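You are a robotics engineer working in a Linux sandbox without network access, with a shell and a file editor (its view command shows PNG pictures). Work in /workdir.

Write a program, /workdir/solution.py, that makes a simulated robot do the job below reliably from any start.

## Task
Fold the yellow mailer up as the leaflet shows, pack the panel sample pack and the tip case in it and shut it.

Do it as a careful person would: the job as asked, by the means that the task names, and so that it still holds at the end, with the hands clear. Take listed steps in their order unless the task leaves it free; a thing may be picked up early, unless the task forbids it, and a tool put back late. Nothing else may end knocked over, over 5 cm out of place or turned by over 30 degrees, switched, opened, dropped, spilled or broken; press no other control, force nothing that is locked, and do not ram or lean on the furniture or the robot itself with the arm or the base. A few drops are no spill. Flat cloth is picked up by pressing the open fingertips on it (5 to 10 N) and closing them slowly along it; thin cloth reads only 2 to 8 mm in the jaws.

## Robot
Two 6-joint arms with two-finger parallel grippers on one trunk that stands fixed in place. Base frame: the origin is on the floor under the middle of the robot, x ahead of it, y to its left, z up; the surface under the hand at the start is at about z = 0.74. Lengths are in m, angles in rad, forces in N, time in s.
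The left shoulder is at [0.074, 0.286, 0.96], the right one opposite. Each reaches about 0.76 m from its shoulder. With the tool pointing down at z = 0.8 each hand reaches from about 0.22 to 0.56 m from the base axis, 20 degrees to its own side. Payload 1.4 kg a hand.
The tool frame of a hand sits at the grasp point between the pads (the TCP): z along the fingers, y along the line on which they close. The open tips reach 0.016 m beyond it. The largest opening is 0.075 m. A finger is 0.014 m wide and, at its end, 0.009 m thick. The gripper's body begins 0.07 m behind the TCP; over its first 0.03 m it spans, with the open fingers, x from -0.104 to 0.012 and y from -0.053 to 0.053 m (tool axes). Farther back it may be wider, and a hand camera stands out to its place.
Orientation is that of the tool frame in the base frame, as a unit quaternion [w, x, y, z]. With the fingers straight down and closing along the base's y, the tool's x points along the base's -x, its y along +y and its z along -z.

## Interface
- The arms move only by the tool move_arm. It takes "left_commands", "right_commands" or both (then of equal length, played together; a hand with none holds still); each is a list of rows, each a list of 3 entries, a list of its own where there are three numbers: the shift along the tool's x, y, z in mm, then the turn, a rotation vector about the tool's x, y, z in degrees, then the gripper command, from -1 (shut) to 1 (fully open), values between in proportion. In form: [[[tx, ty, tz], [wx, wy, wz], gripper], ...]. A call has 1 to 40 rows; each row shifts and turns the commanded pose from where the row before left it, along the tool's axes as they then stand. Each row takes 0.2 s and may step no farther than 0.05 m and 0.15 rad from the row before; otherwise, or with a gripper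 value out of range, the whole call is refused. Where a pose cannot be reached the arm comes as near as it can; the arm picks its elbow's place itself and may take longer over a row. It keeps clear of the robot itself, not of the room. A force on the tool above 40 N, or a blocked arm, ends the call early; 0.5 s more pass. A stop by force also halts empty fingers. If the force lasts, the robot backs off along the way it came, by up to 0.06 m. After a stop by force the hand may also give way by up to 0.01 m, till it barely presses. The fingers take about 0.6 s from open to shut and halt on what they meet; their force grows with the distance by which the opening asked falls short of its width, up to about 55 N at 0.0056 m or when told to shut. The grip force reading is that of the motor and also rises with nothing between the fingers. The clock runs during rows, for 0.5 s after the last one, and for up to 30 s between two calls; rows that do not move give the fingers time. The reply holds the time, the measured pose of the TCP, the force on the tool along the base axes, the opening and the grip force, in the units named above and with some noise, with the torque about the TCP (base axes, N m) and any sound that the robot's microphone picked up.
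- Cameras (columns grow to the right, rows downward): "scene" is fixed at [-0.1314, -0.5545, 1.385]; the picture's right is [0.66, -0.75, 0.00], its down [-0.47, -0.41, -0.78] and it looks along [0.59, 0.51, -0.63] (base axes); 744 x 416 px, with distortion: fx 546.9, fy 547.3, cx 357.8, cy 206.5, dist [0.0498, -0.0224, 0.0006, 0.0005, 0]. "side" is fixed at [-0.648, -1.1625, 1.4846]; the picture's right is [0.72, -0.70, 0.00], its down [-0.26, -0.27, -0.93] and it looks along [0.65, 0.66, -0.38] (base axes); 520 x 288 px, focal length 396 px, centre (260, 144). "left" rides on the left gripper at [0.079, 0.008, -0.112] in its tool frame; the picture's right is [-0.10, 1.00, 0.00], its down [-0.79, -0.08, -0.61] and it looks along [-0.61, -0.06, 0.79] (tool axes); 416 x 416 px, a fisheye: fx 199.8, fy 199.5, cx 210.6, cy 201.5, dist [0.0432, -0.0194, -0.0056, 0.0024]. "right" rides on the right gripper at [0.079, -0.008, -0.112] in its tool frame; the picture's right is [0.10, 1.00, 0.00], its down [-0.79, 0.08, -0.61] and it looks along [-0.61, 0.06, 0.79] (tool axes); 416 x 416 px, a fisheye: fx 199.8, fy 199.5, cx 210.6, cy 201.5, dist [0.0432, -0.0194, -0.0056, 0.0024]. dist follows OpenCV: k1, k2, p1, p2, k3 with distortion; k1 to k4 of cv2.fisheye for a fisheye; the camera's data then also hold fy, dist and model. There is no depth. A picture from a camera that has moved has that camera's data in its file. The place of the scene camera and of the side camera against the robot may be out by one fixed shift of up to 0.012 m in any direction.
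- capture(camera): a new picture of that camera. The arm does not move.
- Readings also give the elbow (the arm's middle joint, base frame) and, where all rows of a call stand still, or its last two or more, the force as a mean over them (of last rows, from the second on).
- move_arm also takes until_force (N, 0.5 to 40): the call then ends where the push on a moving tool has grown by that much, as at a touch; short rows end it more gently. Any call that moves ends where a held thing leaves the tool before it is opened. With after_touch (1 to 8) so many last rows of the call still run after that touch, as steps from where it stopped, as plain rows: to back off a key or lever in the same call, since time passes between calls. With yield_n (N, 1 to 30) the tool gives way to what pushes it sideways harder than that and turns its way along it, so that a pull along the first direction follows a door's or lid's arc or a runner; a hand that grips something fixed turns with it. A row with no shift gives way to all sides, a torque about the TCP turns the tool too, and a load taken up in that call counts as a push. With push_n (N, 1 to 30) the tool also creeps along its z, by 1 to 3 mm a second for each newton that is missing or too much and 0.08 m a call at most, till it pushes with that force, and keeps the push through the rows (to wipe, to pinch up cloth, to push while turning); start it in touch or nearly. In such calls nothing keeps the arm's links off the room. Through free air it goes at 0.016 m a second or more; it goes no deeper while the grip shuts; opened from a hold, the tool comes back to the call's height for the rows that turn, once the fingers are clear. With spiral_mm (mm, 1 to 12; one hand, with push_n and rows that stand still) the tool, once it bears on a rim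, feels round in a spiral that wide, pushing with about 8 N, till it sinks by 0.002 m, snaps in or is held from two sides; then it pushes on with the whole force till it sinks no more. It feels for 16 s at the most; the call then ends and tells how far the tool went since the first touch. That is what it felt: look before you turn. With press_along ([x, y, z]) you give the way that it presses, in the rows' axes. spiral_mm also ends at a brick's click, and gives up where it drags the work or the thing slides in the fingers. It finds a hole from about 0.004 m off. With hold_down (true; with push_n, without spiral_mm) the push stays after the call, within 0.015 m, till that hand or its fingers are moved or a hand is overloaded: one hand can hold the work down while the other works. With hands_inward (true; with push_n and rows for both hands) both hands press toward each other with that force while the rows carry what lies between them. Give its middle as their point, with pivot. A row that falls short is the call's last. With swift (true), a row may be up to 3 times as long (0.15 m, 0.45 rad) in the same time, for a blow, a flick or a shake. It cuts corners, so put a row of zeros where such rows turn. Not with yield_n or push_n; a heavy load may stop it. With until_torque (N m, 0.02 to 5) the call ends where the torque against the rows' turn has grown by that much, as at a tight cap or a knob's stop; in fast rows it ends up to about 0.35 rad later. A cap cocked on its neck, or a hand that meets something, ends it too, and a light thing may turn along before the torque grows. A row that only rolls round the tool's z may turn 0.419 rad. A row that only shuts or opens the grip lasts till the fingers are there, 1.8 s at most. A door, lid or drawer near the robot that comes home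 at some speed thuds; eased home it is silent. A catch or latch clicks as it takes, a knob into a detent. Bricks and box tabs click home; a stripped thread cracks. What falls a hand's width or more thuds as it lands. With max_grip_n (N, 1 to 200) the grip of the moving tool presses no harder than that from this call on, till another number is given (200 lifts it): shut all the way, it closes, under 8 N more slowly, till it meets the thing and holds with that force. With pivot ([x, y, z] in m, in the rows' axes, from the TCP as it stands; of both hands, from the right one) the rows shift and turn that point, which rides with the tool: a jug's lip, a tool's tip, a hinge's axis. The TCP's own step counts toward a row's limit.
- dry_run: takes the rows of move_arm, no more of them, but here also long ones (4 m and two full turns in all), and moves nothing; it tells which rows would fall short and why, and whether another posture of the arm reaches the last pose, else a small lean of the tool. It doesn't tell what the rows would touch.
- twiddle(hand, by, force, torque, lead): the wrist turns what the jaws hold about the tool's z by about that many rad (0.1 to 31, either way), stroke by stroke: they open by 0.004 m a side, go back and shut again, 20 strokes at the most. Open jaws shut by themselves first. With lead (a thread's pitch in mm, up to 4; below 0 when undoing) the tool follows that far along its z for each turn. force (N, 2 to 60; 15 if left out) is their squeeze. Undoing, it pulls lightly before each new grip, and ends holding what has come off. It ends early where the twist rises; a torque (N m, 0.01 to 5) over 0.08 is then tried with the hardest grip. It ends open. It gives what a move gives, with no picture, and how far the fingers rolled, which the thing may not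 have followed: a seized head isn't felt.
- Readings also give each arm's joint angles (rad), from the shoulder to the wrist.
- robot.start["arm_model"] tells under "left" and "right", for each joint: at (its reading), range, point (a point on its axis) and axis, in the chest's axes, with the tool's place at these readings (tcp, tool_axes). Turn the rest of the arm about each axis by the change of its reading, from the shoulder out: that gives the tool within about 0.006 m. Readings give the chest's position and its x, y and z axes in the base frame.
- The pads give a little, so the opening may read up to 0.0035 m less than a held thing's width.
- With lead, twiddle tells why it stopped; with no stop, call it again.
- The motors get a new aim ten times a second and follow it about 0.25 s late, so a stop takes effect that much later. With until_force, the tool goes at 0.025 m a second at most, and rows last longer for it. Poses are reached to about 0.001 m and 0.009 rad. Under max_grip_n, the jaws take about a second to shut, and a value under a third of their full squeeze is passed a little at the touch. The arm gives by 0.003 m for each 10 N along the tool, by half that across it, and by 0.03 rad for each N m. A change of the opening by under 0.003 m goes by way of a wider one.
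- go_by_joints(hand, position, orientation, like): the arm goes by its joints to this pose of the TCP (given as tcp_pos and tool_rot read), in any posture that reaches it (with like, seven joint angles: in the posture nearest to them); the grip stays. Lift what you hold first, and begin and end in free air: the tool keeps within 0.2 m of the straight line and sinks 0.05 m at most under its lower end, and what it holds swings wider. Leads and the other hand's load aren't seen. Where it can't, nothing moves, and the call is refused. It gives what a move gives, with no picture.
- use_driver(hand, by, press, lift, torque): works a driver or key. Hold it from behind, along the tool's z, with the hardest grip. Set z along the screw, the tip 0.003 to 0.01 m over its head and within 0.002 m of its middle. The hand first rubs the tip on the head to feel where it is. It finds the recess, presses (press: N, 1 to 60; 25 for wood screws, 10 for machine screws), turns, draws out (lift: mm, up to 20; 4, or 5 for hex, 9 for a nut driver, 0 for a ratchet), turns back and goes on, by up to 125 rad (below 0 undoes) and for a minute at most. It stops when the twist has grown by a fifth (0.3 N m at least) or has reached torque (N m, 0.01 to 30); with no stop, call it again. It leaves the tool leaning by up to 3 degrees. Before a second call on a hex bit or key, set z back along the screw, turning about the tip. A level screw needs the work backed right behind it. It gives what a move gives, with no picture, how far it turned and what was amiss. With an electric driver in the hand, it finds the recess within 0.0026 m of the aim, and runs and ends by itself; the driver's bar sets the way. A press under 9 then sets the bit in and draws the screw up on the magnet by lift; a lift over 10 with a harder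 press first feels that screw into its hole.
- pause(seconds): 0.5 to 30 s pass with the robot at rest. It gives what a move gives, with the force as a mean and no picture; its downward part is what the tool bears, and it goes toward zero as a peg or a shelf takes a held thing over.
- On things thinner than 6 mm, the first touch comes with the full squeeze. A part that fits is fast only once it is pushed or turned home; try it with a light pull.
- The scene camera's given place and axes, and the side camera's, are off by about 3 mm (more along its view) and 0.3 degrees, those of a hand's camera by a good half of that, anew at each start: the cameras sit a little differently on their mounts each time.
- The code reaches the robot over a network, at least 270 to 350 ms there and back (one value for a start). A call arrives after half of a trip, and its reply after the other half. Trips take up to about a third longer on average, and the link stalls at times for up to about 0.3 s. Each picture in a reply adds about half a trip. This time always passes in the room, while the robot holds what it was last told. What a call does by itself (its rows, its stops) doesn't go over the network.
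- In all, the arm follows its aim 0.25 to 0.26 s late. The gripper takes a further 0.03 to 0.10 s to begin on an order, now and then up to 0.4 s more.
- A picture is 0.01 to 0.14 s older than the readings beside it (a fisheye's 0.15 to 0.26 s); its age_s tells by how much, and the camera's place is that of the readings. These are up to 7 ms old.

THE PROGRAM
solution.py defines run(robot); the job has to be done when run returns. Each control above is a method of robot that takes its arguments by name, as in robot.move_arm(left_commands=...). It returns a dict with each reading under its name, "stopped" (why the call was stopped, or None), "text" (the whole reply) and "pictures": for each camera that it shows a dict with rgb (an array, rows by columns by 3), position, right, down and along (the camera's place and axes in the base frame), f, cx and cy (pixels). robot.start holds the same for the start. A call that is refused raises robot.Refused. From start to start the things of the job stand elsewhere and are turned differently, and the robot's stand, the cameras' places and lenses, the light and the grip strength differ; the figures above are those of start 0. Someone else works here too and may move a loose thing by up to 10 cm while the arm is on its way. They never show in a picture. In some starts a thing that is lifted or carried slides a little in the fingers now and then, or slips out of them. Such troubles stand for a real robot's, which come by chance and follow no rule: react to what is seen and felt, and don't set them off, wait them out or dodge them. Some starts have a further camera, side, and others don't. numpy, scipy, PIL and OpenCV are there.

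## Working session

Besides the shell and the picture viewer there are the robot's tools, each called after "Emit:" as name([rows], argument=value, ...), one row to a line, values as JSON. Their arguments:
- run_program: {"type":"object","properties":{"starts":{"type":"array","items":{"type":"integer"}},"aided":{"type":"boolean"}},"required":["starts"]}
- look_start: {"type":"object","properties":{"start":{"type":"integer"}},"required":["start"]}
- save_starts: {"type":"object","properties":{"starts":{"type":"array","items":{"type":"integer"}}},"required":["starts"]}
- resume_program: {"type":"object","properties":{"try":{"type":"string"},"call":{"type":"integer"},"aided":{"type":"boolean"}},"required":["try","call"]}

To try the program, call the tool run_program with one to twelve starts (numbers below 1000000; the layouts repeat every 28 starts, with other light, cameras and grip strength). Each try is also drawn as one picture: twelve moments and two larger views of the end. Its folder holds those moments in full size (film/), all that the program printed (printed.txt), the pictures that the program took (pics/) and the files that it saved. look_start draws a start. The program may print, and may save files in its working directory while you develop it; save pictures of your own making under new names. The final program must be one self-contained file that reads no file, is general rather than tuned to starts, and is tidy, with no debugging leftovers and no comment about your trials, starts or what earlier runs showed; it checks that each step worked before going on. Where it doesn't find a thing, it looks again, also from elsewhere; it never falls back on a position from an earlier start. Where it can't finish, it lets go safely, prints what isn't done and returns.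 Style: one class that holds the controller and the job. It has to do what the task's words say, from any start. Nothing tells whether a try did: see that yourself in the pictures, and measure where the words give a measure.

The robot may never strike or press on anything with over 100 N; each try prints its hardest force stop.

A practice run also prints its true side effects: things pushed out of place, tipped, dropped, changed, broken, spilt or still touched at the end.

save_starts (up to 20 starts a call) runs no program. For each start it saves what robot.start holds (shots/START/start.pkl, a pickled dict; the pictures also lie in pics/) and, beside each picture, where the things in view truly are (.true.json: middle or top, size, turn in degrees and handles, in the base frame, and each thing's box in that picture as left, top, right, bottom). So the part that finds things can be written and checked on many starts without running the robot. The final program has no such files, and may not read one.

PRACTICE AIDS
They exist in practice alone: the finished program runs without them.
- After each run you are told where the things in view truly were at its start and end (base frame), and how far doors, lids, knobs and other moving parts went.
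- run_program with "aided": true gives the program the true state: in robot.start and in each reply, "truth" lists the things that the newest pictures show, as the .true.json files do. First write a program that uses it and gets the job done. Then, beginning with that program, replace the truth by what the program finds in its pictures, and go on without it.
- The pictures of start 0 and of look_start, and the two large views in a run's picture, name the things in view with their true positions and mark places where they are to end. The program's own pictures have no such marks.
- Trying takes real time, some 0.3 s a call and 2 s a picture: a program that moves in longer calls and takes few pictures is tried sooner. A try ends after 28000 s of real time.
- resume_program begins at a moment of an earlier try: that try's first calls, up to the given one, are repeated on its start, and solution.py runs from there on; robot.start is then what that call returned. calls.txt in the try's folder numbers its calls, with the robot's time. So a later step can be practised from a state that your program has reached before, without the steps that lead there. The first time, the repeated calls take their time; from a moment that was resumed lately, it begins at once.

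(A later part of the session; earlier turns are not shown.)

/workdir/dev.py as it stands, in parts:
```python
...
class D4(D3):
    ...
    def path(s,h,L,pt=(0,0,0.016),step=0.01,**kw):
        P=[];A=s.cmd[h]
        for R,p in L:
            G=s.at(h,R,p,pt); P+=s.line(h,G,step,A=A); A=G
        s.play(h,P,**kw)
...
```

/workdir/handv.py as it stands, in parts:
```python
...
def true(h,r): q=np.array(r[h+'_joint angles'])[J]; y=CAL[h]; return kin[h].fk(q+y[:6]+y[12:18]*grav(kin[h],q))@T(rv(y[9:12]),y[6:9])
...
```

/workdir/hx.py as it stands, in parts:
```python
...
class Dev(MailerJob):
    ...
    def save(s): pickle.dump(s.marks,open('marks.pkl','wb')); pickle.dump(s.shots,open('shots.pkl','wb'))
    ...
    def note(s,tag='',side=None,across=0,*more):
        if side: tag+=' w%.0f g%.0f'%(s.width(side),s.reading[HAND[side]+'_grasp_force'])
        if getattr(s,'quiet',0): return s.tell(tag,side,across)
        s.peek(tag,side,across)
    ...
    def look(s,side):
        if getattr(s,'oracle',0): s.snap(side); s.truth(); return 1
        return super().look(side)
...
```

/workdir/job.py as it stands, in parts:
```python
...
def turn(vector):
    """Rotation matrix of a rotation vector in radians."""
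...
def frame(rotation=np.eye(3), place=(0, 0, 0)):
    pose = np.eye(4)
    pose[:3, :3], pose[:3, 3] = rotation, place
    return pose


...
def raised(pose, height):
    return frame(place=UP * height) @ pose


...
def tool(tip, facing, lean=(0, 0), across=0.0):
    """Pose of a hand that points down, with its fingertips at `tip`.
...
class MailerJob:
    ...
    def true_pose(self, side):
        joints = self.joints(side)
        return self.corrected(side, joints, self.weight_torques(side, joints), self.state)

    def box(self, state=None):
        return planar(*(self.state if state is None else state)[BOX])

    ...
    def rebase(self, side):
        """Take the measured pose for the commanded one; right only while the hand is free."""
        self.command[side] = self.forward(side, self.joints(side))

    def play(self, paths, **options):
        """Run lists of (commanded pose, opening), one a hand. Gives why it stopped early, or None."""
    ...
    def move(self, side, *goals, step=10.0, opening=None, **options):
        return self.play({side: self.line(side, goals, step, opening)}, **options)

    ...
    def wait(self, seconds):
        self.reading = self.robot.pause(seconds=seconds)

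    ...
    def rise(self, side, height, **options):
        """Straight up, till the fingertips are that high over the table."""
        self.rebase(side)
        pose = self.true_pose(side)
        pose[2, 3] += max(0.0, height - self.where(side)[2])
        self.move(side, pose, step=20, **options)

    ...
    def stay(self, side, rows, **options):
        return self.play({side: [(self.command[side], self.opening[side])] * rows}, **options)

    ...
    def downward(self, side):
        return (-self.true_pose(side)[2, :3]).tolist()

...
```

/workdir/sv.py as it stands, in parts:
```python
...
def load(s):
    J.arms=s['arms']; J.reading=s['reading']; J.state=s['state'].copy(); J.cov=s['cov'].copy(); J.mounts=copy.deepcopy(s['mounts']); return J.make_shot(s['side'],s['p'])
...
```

View /workdir/v/m.png

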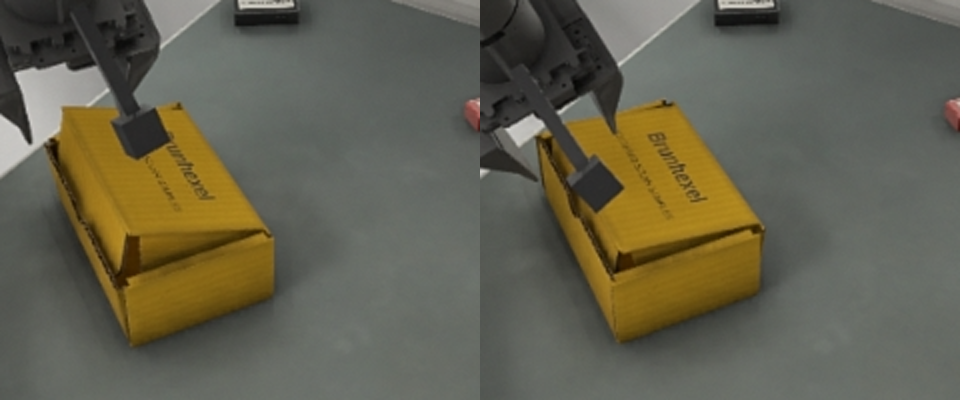

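```bash
cd /workdir && cat > solution.py <<'E'
import sys; sys.path.insert(0,'/workdir')
from hx import *
def run(robot):
  d=Dev(robot,'075','again'); d.oracle=1
  def jaws(place,pitch,opening): return d.box()@frame(turn((np.radians(pitch),0,0)),place)@tool((0,-opening/2,3),0,(25,0)),opening
  def down():
    d.look(1); d.rebase(1)
    d.move(1,jaws((0,-22,95),20,60),jaws((0,-22,64),20,60),step=5)
    d.stay(1,12,push_n=6,press_along=d.downward(1)); d.stay(1,6,push_n=14,press_along=d.downward(1)); d.note('14N',1)
  try:
    d.wait(30); d.note('stays',1)
    down()
    for k in range(4): d.wait(30)
    d.rise(1,110); d.note('after120',1)
    down()
    c=d.command[1]; d.play({1:[(c@frame(place=(0,-(60-w)/2+(60-w)*.2,0)),w) for w in (54,48,44,40,36,36,36)]}); d.note('pinch',1)
    d.wait(10); d.rebase(1); p=d.true_pose(1)
    d.move(1,raised(p,8),(raised(p,14)@frame(place=(0,6,0)),50),raised(p,60),step=3); d.note('free',1)
    d.wait(30); d.note('later',1)
  finally: d.save()
E
```

```text
(no output)
```

Emit:
resume_program(try="075_start24", call=579, aided=true)

```text
start 24: the program ran to its end; ended at 1311 s after 27 calls; force stops 1, the hardest at 40 N; side effects: none; picture: runs/076_start24/film.png
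truly, at the start (base frame, m): yellow mailer middle [0.398, -0.156, 0.741], turned -148.0 degrees; panel sample pack middle [0.55, 0.115, 0.749], turned 170.0 degrees; yellow mailer inside top [0.4, -0.159, 0.743], turned -148.0 degrees; tip case middle [0.737, -0.101, 0.748], turned 7.0 degrees; yellow mailer right back ear middle [0.35, -0.283, 0.741], turned to 0.0 degrees (shut 90.0, open 0.0); yellow mailer right outer wall middle [0.299, -0.219, 0.741], turned to -0.0 degrees (shut 90.0, open 0.0); yellow mailer right wall top middle [0.271, -0.236, 0.741], turned to 0.0 degrees (shut 90.0, open 0.0); yellow mailer right inner wall middle [0.243, -0.253, 0.741], turned to 0.0 degrees (shut 90.0, open 0.0); yellow mailer right lid wing middle [0.404, -0.349, 0.741], turned to 0.0 degrees (shut 90.0, open 0.0); yellow mailer back wall middle [0.443, -0.226, 0.741], turned to -0.0 degrees (shut 90.0, open 0.0); yellow mailer left front ear middle [0.446, -0.028, 0.741], turned to -0.0 degrees (shut 90.0, open 0.0); yellow mailer lid middle [0.487, -0.295, 0.741], turned to -0.0 degrees (shut 90.0, open 0.0); yellow mailer right front ear middle [0.263, -0.144, 0.741], turned to -0.0 degrees (shut 90.0, open 0.0); yellow mailer front wall middle [0.354, -0.085, 0.741], turned to 0.0 degrees (shut 90.0, open 0.0); brake nut middle [0.223, -0.407, 0.747], turned -135.0 degrees; driver card middle [0.297, -0.46, 0.76], turned -130.0 degrees
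truly, at the end (base frame, m): yellow mailer middle [0.404, -0.186, 0.741], turned -78.0 degrees; panel sample pack middle [0.55, 0.115, 0.749], turned 170.0 degrees; tip case middle [0.737, -0.101, 0.748], turned 7.0 degrees; yellow mailer tuck flap middle [0.358, -0.195, 0.786], turned to 87.9 degrees (shut 90.0, open 0.0); yellow mailer lid middle [0.412, -0.184, 0.806], turned to 90.6 degrees (shut 90.0, open 0.0); yellow mailer front wall middle [0.352, -0.197, 0.771], turned to 91.3 degrees (shut 90.0, open 0.0); yellow mailer right wall top middle [0.421, -0.269, 0.801], turned to 86.2 degrees (shut 90.0, open 0.0); yellow mailer right lid wing middle [0.425, -0.257, 0.785], turned to 97.3 degrees (shut 90.0, open 0.0); yellow mailer right inner wall middle [0.421, -0.265, 0.772], turned to 93.0 degrees (shut 90.0, open 0.0); yellow mailer left wall top middle [0.386, -0.102, 0.801], turned to 81.6 degrees (shut 90.0, open 0.0); yellow mailer left lid wing middle [0.395, -0.113, 0.785], turned to 101.5 degrees (shut 90.0, open 0.0); yellow mailer right outer wall middle [0.422, -0.272, 0.771], turned to 89.5 degrees (shut 90.0, open 0.0); yellow mailer left inner wall middle [0.387, -0.106, 0.773], turned to 97.6 degrees (shut 90.0, open 0.0); yellow mailer back wall middle [0.46, -0.174, 0.771], turned to 83.2 degrees (shut 90.0, open 0.0); yellow mailer right back ear middle [0.454, -0.262, 0.772], turned to 89.9 degrees (shut 90.0, open 0.0); yellow mailer left outer wall middle [0.385, -0.099, 0.771], turned to 89.6 degrees (shut 90.0, open 0.0)
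truly, parts that move: yellow mailer right back ear turns from 90 (shut) to 0 (open) degrees: 0 at the start, 0 to 0 on the way, 0 at the end; yellow mailer right outer wall turns from 90 (shut) to 0 (open) degrees: -0 at the start, -0 to -0 on the way, -0 at the end; yellow mailer right wall top turns from 90 (shut) to 0 (open) degrees: 0 at the start, 0 to 0 on the way, 0 at the end; yellow mailer right inner wall turns from 90 (shut) to 0 (open) degrees: 0 at the start, 0 to 0 on the way, 0 at the end; yellow mailer right lid wing turns from 90 (shut) to 0 (open) degrees: 0 at the start, 0 to 0 on the way, 0 at the end; yellow mailer back wall turns from 90 (shut) to 0 (open) degrees: -0 at the start, -0 to -0 on the way, -0 at the end; yellow mailer left front ear turns from 90 (shut) to 0 (open) degrees: -0 at the start, -0 to -0 on the way, -0 at the end; yellow mailer lid turns from 90 (shut) to 0 (open) degrees: -0 at the start, -0 to -0 on the way, -0 at the end
stays w59 g0 #581 tip[  0 -45 114] ln[ 26 -20] F[0 0 0] dB[-1  5  0] tilt0 
  STOP#586 stopped in row 3 (right hand): the force on the tool passed its limit at 40 N (the readings are from after the
14N w60 g0 #587 tip[  0 -54  48] ln[ 27 -20] F[  1 -11  19] lid=100 tuck=79
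after120 w60 g0 #593 tip[ -1 -54 105] ln[ 27 -19] F[ 0 -1 -2] dB[-1  3  0] tilt0 lid=88 tuck=90
14N w59 g0 #599 tip[  0 -49  47] ln[ 26 -20] F[  3 -15  24] lid=100 tuck=79
pinch w38 g6 #601 tip[ -1 -35  51] ln[ 27 -21] F[ 1 -7 17] dB[0 4 0] tilt0 
free w50 g0 #604 tip[  0 -40 105] ln[ 26 -20] F[ 0  0 -3] dB[0 4 0] tilt0 lid=91 tuck=88
later w50 g0 #606 tip[  0 -39 106] ln[ 26 -20] F[ 0  0 -1] dB[0 4 0] tilt0
```

```bash
cd /workdir; cat design.py | head -70; python - <<'E'
import json,glob,numpy as np
for s in range(28):
    T={}
    for f in glob.glob(f'/workdir/shots/{s}/pics/*.true.json'):
        for t in json.load(open(f))['things']: T[t['name']]=t
    if not T: continue
    o=f'{s:2d} '
    for n in ('panel sample pack','tip case'):
        if n not in T: o+=' ---- '; continue
        c=np.array(T[n]['centre'][:2])*1000; o+=f"{n[:3]}({c[0]:.0f},{c[1]:.0f},{T[n]['yaw']:.0f})"
        for sh in ((60,300),(60,-300)):
            d=c-sh; o+=f" {np.linalg.norm(d):.0f}/{(T[n]['yaw']-np.degrees(np.arctan2(d[1],d[0]))+90)%180-90:.0f}"
        o+=' | '
    o+=' '.join(f"{n.split()[-1]}({t['centre'][0]*1000:.0f},{t['centre'][1]*1000:.0f})" for n,t in T.items() if 'mailer' not in n and n not in('panel sample pack','tip case') and 'centre' in t)
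    print(o[:230])
E
```

```text
"offline reach / clearance checks"
from hx import *
from scipy.spatial import cKDTree
L=pickle.load(open('/workdir/runs/007_start6/log.pkl','rb')); J=MailerJob(types.SimpleNamespace(start=L[0][1]))
def cloud(part,n=5):
    t=np.linspace(0,1,n); P=part.reshape(2,2,2,3)
    w=np.stack([1-t,t],1); return np.einsum('ai,bj,ck,ijkd->abcd',w,w,w,P).reshape(-1,3)
GRID=np.array([(x,y,1.35) for x in np.arange(-210,211,4.) for y in np.arange(-112,272,4.)]); OWN=J.panel_at(GRID); GRID=GRID[OWN>=0]; OWN=OWN[OWN>=0]
NAMES=list(PANELS)
def state(box,**ang):
    s=np.zeros(len(J.state)); s[BOX]=box[0],box[1],740,box[2]
    for n in PANELS:
        k=SH(n); s[FOLD+INDEX[n]]=ang.get(k.replace('+','R').replace('-','L'),ang.get(k.rstrip('+-'),0))
    return s
def body(side,pose,op):
    q,miss=J.posture(side,pose,.03); P=[apply(pose,cloud(p,7)) for p in J.hand_parts(side,op)]; pts=J.chain(side,q)[1]
    arm=np.vstack([np.linspace(pts[k],pts[k+1],10) for k in (1,2,3,4)])
    lo,hi=J.arms[side]['range'].T
    return q,miss,np.vstack([P[0],P[2]]),np.vstack([P[1],P[3]]+P[4:]),arm,np.degrees(np.minimum(q-lo,hi-q))
def check(tag,s,hands,quiet=False):
    "hands: side->(tool pose in box frame, opening)"
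    J.state=s; B=J.box(); card=apply(B,J.folded(J.panel_frames(s),OWN,GRID)); T=cKDTree(card); o=tag; got={}; worst=99
    for side,(g,op) in hands.items():
        q,miss,fing,rest,arm,mar=body(side,B@g,op); got[side]=(np.vstack([fing,rest]),arm)
        d,i=T.query(rest); k=d.argmin(); low=np.vstack([fing,rest]); plate=np.maximum(low[:,0]-165,low[:,2]-845).min()
        wall=max((low[:,0]+low[:,1]).max(),(arm[:,0]+arm[:,1]).max()+55)
        o+=f" | {HAND[side][0]} miss{miss:.0f} j{mar.argmin()}:{mar.min():.0f} roll{np.degrees(q[5]):.0f} card{d[k]:.0f}({SH(NAMES[OWN[i[k]]])}) z{rest[:,2].min()-740:.0f} plate{plate:.0f} wall{wall:.0f}"
        worst=min(worst,-miss if miss>1 else mar.min(),plate-10)
    if len(got)==2:
        a,b=got[1],got[-1]; hh=min(cKDTree(a[0]).query(b[0])[0].min(),cKDTree(a[0]).query(b[1])[0].min()-40,cKDTree(a[1]).query(b[0])[0].min()-40,cKDTree(a[1]).query(b[1])[0].min()-80)
        o+=f' | hands{hh:.0f}'; worst=min(worst,hh-10)
    if not quiet: print(o)
    return worst
def T(s,name,ang,flat,f,l,**k):
    J.state=s; return inverse(J.box())@J.touching(name,ang,flat,f,l,**k)
def clear(s,sd,g,op=0,skip=()):
    "clearance of the whole hand to panels other than skip, joint margin"
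    W=J.folded(J.panel_frames(s),OWN,GRID); k=~np.isin(OWN,[INDEX[n] for n in skip])
    P=np.vstack([apply(g,cloud(p,9)) for p in J.hand_parts(sd,op)]); d,i=cKDTree(W[k]).query(P); J.state=s
    q=J.postures(sd,J.box()@g); lo,hi=J.arms[sd]['range'].T; m=np.degrees(np.minimum(q-lo,hi-q))
    return f'{apply(g,(0,0,TIP)).round().astype(int)} {SH(NAMES[OWN[k][i[d.argmin()]]])}{d.min():.0f} j{m.argmin()}:{m.min():.0f}'
 0 pan(489,55,30) 494/60 557/-10 | tip(597,-129,121) 687/-20 564/-77 | 
 1 pan(623,-5,-141) 640/67 636/11 | tip(505,-25,100) 551/-44 523/68 | 
 2 pan(328,-32,83) 427/-46 379/38 | tip(451,-114,148) 569/15 433/-57 | 
 3 pan(449,-22,42) 505/82 478/6 | tip(634,-64,105) 680/-43 621/83 | 
 4 pan(350,218,174) 301/10 594/-67 | tip(490,281,-126) 430/57 723/1 | 
 5 pan(520,70,154) 514/1 590/-65 | tip(578,113,145) 551/-15 662/-74 | 
 6 pan(323,189,59) 285/82 555/-3 | tip(482,252,-38) 425/-32 695/89 | 
 8 pan(571,-202,76) 716/-60 520/65 | tip(466,27,135) 489/-11 521/-84 | 
 9 pan(489,114,-43) 468/-20 596/-87 | tip(663,-67,39) 706/70 646/18 | 
10 pan(421,41,19) 444/55 497/-24 | tip(571,-113,89) 657/-52 544/69 | 
11 pan(507,83,-157) 497/49 589/-18 | tip(684,-50,-174) 715/35 672/-16 | 
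12 pan(386,10,-131) 436/-89 450/5 | tip(537,1,105) 563/-43 564/73 | 
13 pan(581,-87,-70) 649/-33 563/88 | tip(615,28,167) 618/13 645/-44 | 
14 pan(531,-33,-98) 577/-63 541/52 | tip(659,-73,156) 706/8 641/-45 | 
15 pan(375,59,-88) 397/-51 478/43 | tip(583,-118,-136) 670/83 554/25 | leaflet(448,-468)
16 pan(489,72,-80) 486/-52 568/59 | tip(524,-39,-121) 575/-85 532/30 | 
17 pan(494,61,113) 495/-38 565/73 | tip(649,-110,110) 718/-35 619/-88 | 
18 pan(445,128,-23) 422/1 576/-71 | tip(557,-6,-94) 584/-62 577/55 | 
19 pan(506,271,-19) 447/-15 725/-71 | tip(562,352,23) 505/17 823/-29 | nut(395,-280)
20 pan(465,-54,54) 538/-85 474/23 | tip(554,-124,-175) 651/46 524/-15 | 
21 pan(477,-65,-57) 554/-16 479/-86 | tip(329,-4,-165) 406/63 400/-33 | leaflet(542,-466)
22 pan(544,-98,53) 627/-88 524/30 | tip(350,63,-68) 375/-29 465/61 | 
23 pan(584,-87,38) 651/74 566/16 | tip(492,32,39) 508/71 545/1 | 
24 pan(550,115,170) 524/11 642/-50 | tip(737,-101,7) 787/38 706/-9 | nut(223,-407) card(297,-460)
25 pan(621,90,174) 599/15 683/-41 | tip(669,11,-128) 674/77 684/25 | 
26 pan(472,-32,-151) 529/68 491/-4 | tip(552,-100,-139) 634/80 531/19 | 
27 pan(520,-19,-46) 560/-11 539/-77 | tip(600,-97,159) 670/15 577/-42 | 
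```

```bash
cd /workdir; wc -l src/*.py hx.py design.py; cat src/a_head.py src/b_kin.py src/c_card.py
```

```text
  142 src/a_head.py
  105 src/b_kin.py
   77 src/c_card.py
  154 src/d_cam.py
   90 src/e_move.py
  471 src/f_fold.py
    7 src/z_tail.py
  103 hx.py
   41 design.py
 1190 total
"""Fold a roll-end mailer, pack two items in it and shut it, with two arms.

Lengths are in mm and angles in degrees unless a name says otherwise. The box frame sits
on the table under the middle of the mailer's floor, x to its right, y toward its lid.
The right hand works on the side x > 0 and the left hand on the side x < 0.
"""
import re
import time

import cv2
import numpy as np
from scipy import ndimage
from scipy.spatial.transform import Rotation

HAND = {-1: "left", 1: "right"}
END = {-1: "-", 1: "+"}
JOINTS = [0, 1, 3, 4, 5, 6]
UP = np.array([0.0, 0.0, 1.0])
TIP = 16.0
CARD = 2.7
TABLE_GUESS = 740.0


def mirrored(half):
    return half + [(-x, y) for x, y in half[::-1]]


# Panels of the flat blank: parent, direction away from the crease, place of the crease
# along that direction, outline. A name that ends in + or - tells the side of the box.
PANELS = {
    "floor": (None, (0, 0), 0, mirrored([(88.2, -54), (88.2, 54)])),
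    "front": ("floor", (0, -1), 54, mirrored([(4, -102.5), (9, -106), (11, -112.4), (85, -112.4), (85, -54)])),
    "back": ("floor", (0, 1), 54, mirrored([(85, 54), (85, 113.1)])),
    "lid": ("back", (0, 1), 113.1, mirrored([(77, 113.1), (77, 217.6)])),
    "tuck": ("lid", (0, 1), 217.6,
             mirrored([(72, 217.6), (72, 251), (70.5, 259), (66.2, 265.4), (60, 269.7), (52, 271.2)])),
}
EAR = [(85, 56.8), (131, 57), (134, 60), (134, 96.5), (110, 109.5), (85, 111)]
for _sign, _end in ((1, "+"), (-1, "-")):
    for _name, _parent, _crease, _outline in (
            ("front ear", "front", 85, [(x, -y) for x, y in EAR]),
            ("back ear", "back", 85, EAR),
            ("outer", "floor", 88.2, [(88.2, -55.3), (147.2, -55.3), (147.2, 55.3), (88.2, 55.3)]),
            ("top", "outer" + _end, 147.2, [(147.2, -51), (154.2, -51), (154.2, 51), (147.2, 51)]),
            ("inner", "top" + _end, 154.2,
             [(154.2, -51), (211, -48), (211, -38), (214, -36), (214, -20), (211, -18),
              (211, 18), (214, 20), (214, 36), (211, 38), (211, 48), (154.2, 51)]),
            ("wing", "lid", 77, [(77, 115.5), (95, 122.5), (105, 131), (115, 143), (126.3, 160),
                                 (126.3, 194.5), (77, 211.8)])):
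        PANELS[_name + _end] = (_parent, (_sign, 0), _crease, [(_sign * x, y) for x, y in _outline])
INDEX = {name: i for i, name in enumerate(PANELS)}

# Layout of the estimated state: per arm, its joints' offsets, sags and gains and the errors
# of its foot and of its camera's mount; the error of the picture in hand; the box's x, y, z
# and yaw; the angle of every crease.
ARM = {-1: slice(0, 30), 1: slice(30, 60)}
SHOT = slice(60, 66)
BOX = slice(66, 70)
FOLD = 70
ARM_SPREAD = ([.01, .015, .015, .035, .03, .04] + [1e-4, .0015, .004, .01, .006, 1e-4] + [.005, .005, .008, .012, .005, .002]
              + [9, 4, 4] + [.012] * 3 + [1.5] * 3 + [.003] * 3)
SHOT_SPREAD = [.6] * 3 + [.004] * 3


def turn(vector):
    """Rotation matrix of a rotation vector in radians."""
    angle = np.linalg.norm(vector)
    if angle < 1e-12:
        return np.eye(3)
    x, y, z = np.asarray(vector) / angle
    k = np.array([[0, -z, y], [z, 0, -x], [-y, x, 0]])
    return np.eye(3) + np.sin(angle) * k + (1 - np.cos(angle)) * k @ k


def turn_vector(rotation):
    return Rotation.from_matrix(rotation).as_rotvec()


def frame(rotation=np.eye(3), place=(0, 0, 0)):
    pose = np.eye(4)
    pose[:3, :3], pose[:3, 3] = rotation, place
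    return pose


def inverse(pose):
    return frame(pose[:3, :3].T, -pose[:3, :3].T @ pose[:3, 3])


def apply(pose, points):
    return np.asarray(points, float) @ pose[:3, :3].T + pose[:3, 3]


def raised(pose, height):
    return frame(place=UP * height) @ pose


def planar(x, y, z, yaw):
    return frame(turn(UP * np.radians(yaw)), (x, y, z))


def blend(a, b, share):
    rotation = a[:3, :3] @ turn(share * turn_vector(a[:3, :3].T @ b[:3, :3]))
    return frame(rotation, a[:3, 3] + share * (b[:3, 3] - a[:3, 3]))


def polar(angle):
    return np.array([np.cos(np.radians(angle)), np.sin(np.radians(angle))])


def wrap(angle):
    return (angle + 180) % 360 - 180


def tool(tip, facing, lean=(0, 0), across=0.0):
    """Pose of a hand that points down, with its fingertips at `tip`.

    `facing` is the heading of the side that carries the camera, `lean` tips the wrist toward
    (x, y) by that many degrees, and `across` moves the point meant along the jaws' line.
    """
    rotation = turn(np.cross(UP, np.radians([*lean, 0]))) @ turn(UP * np.radians(facing)) @ np.diag([1., -1, -1])
    return frame(rotation, np.asarray(tip, float) - rotation @ (0, across, TIP))


class Unfinished(Exception):
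    """Raised where the job cannot go on."""


class MailerJob:
    def __init__(self, robot):
        self.robot = robot
        self.reading = robot.start
        self.arms = {side: self.read_arm(robot.start["arm_model"][name]) for side, name in HAND.items()}
        self.command = {side: self.forward(side, self.joints(side)) for side in HAND}
        self.opening = {side: 75.0 for side in HAND}
        self.lead = {side: np.zeros(3) for side in HAND}
        self.mounts = {side: [] for side in HAND}
        self.state = np.zeros(FOLD + len(PANELS))
        self.state[BOX] = 350, 0, TABLE_GUESS, -90
        spread = ARM_SPREAD * 2 + SHOT_SPREAD + [100, 100, 8, 50] + [.3] * len(PANELS)
        self.cov = np.diag(np.square(spread))
        self.build_card_model()
        self.setup()

    # ------------------------------------------------------------------ kinematics

    def read_arm(self, model):
        chest = frame(np.array(self.reading["chest axes"]).T, np.array(self.reading["chest position"]) * 1000)
        axes = np.array(model["axis"])[JOINTS] @ chest[:3, :3].T
        hand = frame(Rotation.from_matrix(np.array(model["tool_axes"]).T).as_matrix(), np.array(model["tcp"]) * 1000)
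        return {"zero": np.array(model["at"])[JOINTS], "range": np.array(model["range"])[JOINTS],
                "points": apply(chest, np.array(model["point"])[JOINTS] * 1000),
                "axes": axes / np.linalg.norm(axes, axis=1)[:, None], "hand": chest @ hand}

    def linkage(self, side, poses):
        """For any number of poses: the angles between the arm's links, and the places of its elbow and wrist."""
        arm = self.arms[side]
        foot, shoulder, elbow, knuckle, cross, flange = arm["points"]
        wrist = flange + arm["axes"][5] * ((cross - flange) @ arm["axes"][5])
        upper, fore, last = (np.linalg.norm(v) for v in (elbow - shoulder, knuckle - elbow, wrist - knuckle))
        wrist = poses[..., :3, :3] @ apply(inverse(arm["hand"]), wrist) + poses[..., :3, 3]
        heading = np.arctan2(wrist[..., 1] - foot[1], wrist[..., 0] - foot[0])
        out = np.stack([np.cos(heading), np.sin(heading), 0 * heading], -1)
        left, pointing = np.cross(UP, out), poses[..., :3, 2]
        pitch = np.arctan2((pointing * out).sum(-1), -pointing[..., 2]) - np.pi / 2
        shoulder = foot + out * np.linalg.norm((shoulder - foot)[:2]) + UP * (shoulder - foot)[2]
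        far = ((wrist - shoulder) * out).sum(-1) - last * np.cos(pitch)
        high = (wrist - shoulder)[..., 2] - last * np.sin(pitch)
        span = np.hypot(far, high)
        bend = np.arccos(np.clip((span ** 2 - upper ** 2 - fore ** 2) / (2 * upper * fore), -1, 1))
        rise = np.arctan2(high, far) + np.arctan2(fore * np.sin(bend), upper + fore * np.cos(bend))
        back = np.cross(left, pointing)
        roll = np.arctan2(-(poses[..., :3, 1] * back).sum(-1), (poses[..., :3, 0] * back).sum(-1))
        angles = [heading, rise, bend, pitch - rise + bend, np.arcsin((pointing * left).sum(-1)), roll]
        elbow = shoulder + upper * (out * np.cos(rise)[..., None] + UP * np.sin(rise)[..., None])
        return np.stack(angles, -1), elbow, wrist

    def postures(self, side, poses):
        """Joint angles for any number of poses, whether or not they are within the joints' ranges."""
        arm = self.arms[side]
        if "signs" not in arm:
            arm["angles"] = self.linkage(side, arm["hand"])[0]
            nudged = np.array([self.forward(side, arm["zero"] + .02 * step) for step in np.eye(6)])
            arm["signs"] = np.sign(np.diag(self.linkage(side, nudged)[0] - arm["angles"]))
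        return arm["zero"] + arm["signs"] * (self.linkage(side, poses)[0] - arm["angles"])

    def joints(self, side):
        return np.array(self.reading[HAND[side] + "_joint angles"])[JOINTS]

    def chain(self, side, joints):
        """Pose of the TCP, and the points and axes of the joints."""
        arm, pose, points, axes = self.arms[side], np.eye(4), [], []
        for point, axis, angle in zip(arm["points"], arm["axes"], joints - arm["zero"]):
            points.append(pose[:3, :3] @ point + pose[:3, 3])
            axes.append(pose[:3, :3] @ axis)
            rotation = turn(axis * angle)
            pose = pose @ frame(rotation, point - rotation @ point)
        return pose @ arm["hand"], np.array(points), np.array(axes)

    def forward(self, side, joints):
        return self.chain(side, joints)[0]

    def solve(self, side, goal, joints, margin=0.03):
        """Joint angles nearest to a pose, and by how much (about mm) they miss it."""
        low, high = self.arms[side]["range"].T
        miss = np.inf
        for _ in range(40):
            pose, points, axes = self.chain(side, joints)
            error = np.r_[goal[:3, 3] - pose[:3, 3], 200 * turn_vector(goal[:3, :3] @ pose[:3, :3].T)]
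            before, miss = miss, np.linalg.norm(error)
            if miss < 0.02 or abs(before - miss) < 0.01:
                break
            jacobian = np.vstack([np.cross(axes, pose[:3, 3] - points).T, 200 * axes.T])
            step = np.linalg.solve(jacobian.T @ jacobian + 30 * np.eye(6), jacobian.T @ error)
            joints = np.clip(joints + step * min(1, 0.4 / np.abs(step).max()), low + margin, high - margin)
        return joints, miss

    def weight_torques(self, side, joints):
        pose, points, axes = self.chain(side, joints)
        middles = [(points[1] + points[2]) / 2, (points[2] + points[3]) / 2, (points[3] + points[4]) / 2,
                   points[5], apply(pose, (-44, 0, -90))]
        torques = np.zeros(6)
        for link, (mass, middle) in enumerate(zip((1.5, 1.0, .45, .4, .6), middles), 2):
            lever = (middle - points[:link]) / 1000
            torques[:link] -= 9.8 * mass * (axes[:link, 0] * lever[:, 1] - axes[:link, 1] * lever[:, 0])
        return torques

    def arm_errors(self, side, joints, torques, state):
        """By how much the joints truly stand beyond their readings, and how the arm's foot is displaced."""
        errors, foot = state[ARM[side]], self.arms[side]["points"][0]
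        tilt = turn(errors[21:24])
        return (errors[:6] + errors[6:12] * torques + errors[12:18] * (joints - (.6 * side, .9, 1.4, 1, 1.57, 0)),
                frame(tilt, foot + errors[18:21] - tilt @ foot))

    def corrected(self, side, joints, torques, state):
        beyond, foot = self.arm_errors(side, joints, torques, state)
        return foot @ self.forward(side, joints + beyond)

    def true_pose(self, side):
        joints = self.joints(side)
        return self.corrected(side, joints, self.weight_torques(side, joints), self.state)

    def box(self, state=None):
        return planar(*(self.state if state is None else state)[BOX])

    def where(self, side, across=0.0):
        """Place of the fingertips in the box frame."""
        return apply(inverse(self.box()) @ self.true_pose(side), (0, across, TIP))

    # ------------------------------------------------------------------ model of the card

    def build_card_model(self):
        """A map of the blank's panels, samples along their edges and samples of their faces."""
        self.panel_map = np.full((800, 900), -1, np.int16)
        for i, (_, _, _, outline) in enumerate(PANELS.values()):
            cv2.fillPoly(self.panel_map, [np.int32(np.round((np.array(outline) + (225, 120)) * 2))], i)
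        outlines = [(i, panel[3]) for i, panel in enumerate(PANELS.values())]
        owners, points, normals = [], [], []
        for i, outline in outlines:
            corners = np.array(outline, float)
            spin = np.sign(cv2.contourArea(corners.astype("f4"), True))
            for a, b in zip(corners, np.roll(corners, -1, 0)):
                length = np.linalg.norm(b - a)
                count = int(length / 6 + .3)
                for k in range(count):
                    owners.append(i)
                    points.append([*(a + (b - a) * (k + .5) / count), CARD / 2])
                    normals.append([spin * (b - a)[1] / length, -spin * (b - a)[0] / length, 0])
        cut = list(self.panel_at(np.array(points) + np.array(normals)) < 0)
        for x, outward in ((79.3, 1), (83.7, -1), (-79.3, -1), (-83.7, 1)):
            for y in (-35, -29, -23, 23, 29, 35):
                owners.append(0)
                points.append([x, y, CARD / 2])
                normals.append([outward, 0, 0])
                cut.append(True)
        self.edge_owner, self.edge_point = np.array(owners), np.array(points)
        self.edge_normal, self.edge_cut = np.array(normals, float), np.array(cut)
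        self.edge_slot = (self.edge_owner == 0) & self.edge_cut & (np.abs(self.edge_point[:, 1]) < 40)
        grid = np.array([(x, y, CARD / 2) for x in np.arange(-204, 205, 17) for y in np.arange(-106, 270, 17)])
        self.face_point = grid[self.panel_at(grid) >= 0]
        self.face_owner = self.panel_at(self.face_point)

    def panel_at(self, flat):
        column, row = np.int32(np.round((np.clip(flat[..., :2], (-224, -119), (224, 279)) + (225, 120)) * 2)).T
        return self.panel_map[row, column].T

    def panel_frames(self, state):
        """For each panel, the map from the flat blank to the box frame."""
        frames = [np.eye(4)]
        for (parent, way, crease, _), angle in zip(list(PANELS.values())[1:], state[FOLD + 1:]):
            rotation = turn(np.radians(angle) * np.array([way[1], -way[0], 0]))
            pivot = np.array([way[0] * crease, way[1] * crease, CARD / 2])
            frames.append(frames[INDEX[parent]] @ frame(rotation, pivot - rotation @ pivot))
        return np.array(frames)

    @staticmethod
    def folded(frames, owners, flat):
        return np.einsum("nij,nj->ni", frames[owners, :3, :3], flat) + frames[owners, :3, 3]

    def first_hit(self, frames, eye, points, skip):
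        """Share of the way from the eye to each point at which the sight line meets card."""
        rotations = frames[:, :3, :3]
        eyes = np.einsum("pji,pj->pi", rotations, eye - frames[:, :3, 3])
        rays = np.einsum("pji,nj->pni", rotations, points - eye)
        share = (CARD / 2 - eyes[:, None, 2]) / (rays[..., 2] + 1e-9)
        panels = np.arange(len(frames))[:, None]
        meets = (self.panel_at(eyes[:, None] + share[..., None] * rays) == panels) & (share > 0) & (panels != skip)
        return np.where(meets, share, np.inf).min(0)

    def angle(self, name):
        return self.state[FOLD + INDEX[name]]

    def loosen(self, index, spread, value=None):
        """Forget how well one entry of the state is known, and perhaps set it."""
        if value is not None:
            self.state[index] = value
            self.cov[index], self.cov[:, index] = 0, 0
        self.cov[index, index] += spread ** 2

    def expect(self, name, angle, spread):
        self.loosen(FOLD + INDEX[name], spread, angle)

    def box_may_have_moved(self, shift, yaw):
        for offset, spread in ((0, shift), (1, shift), (3, yaw)):
            self.loosen(BOX.start + offset, spread)
```

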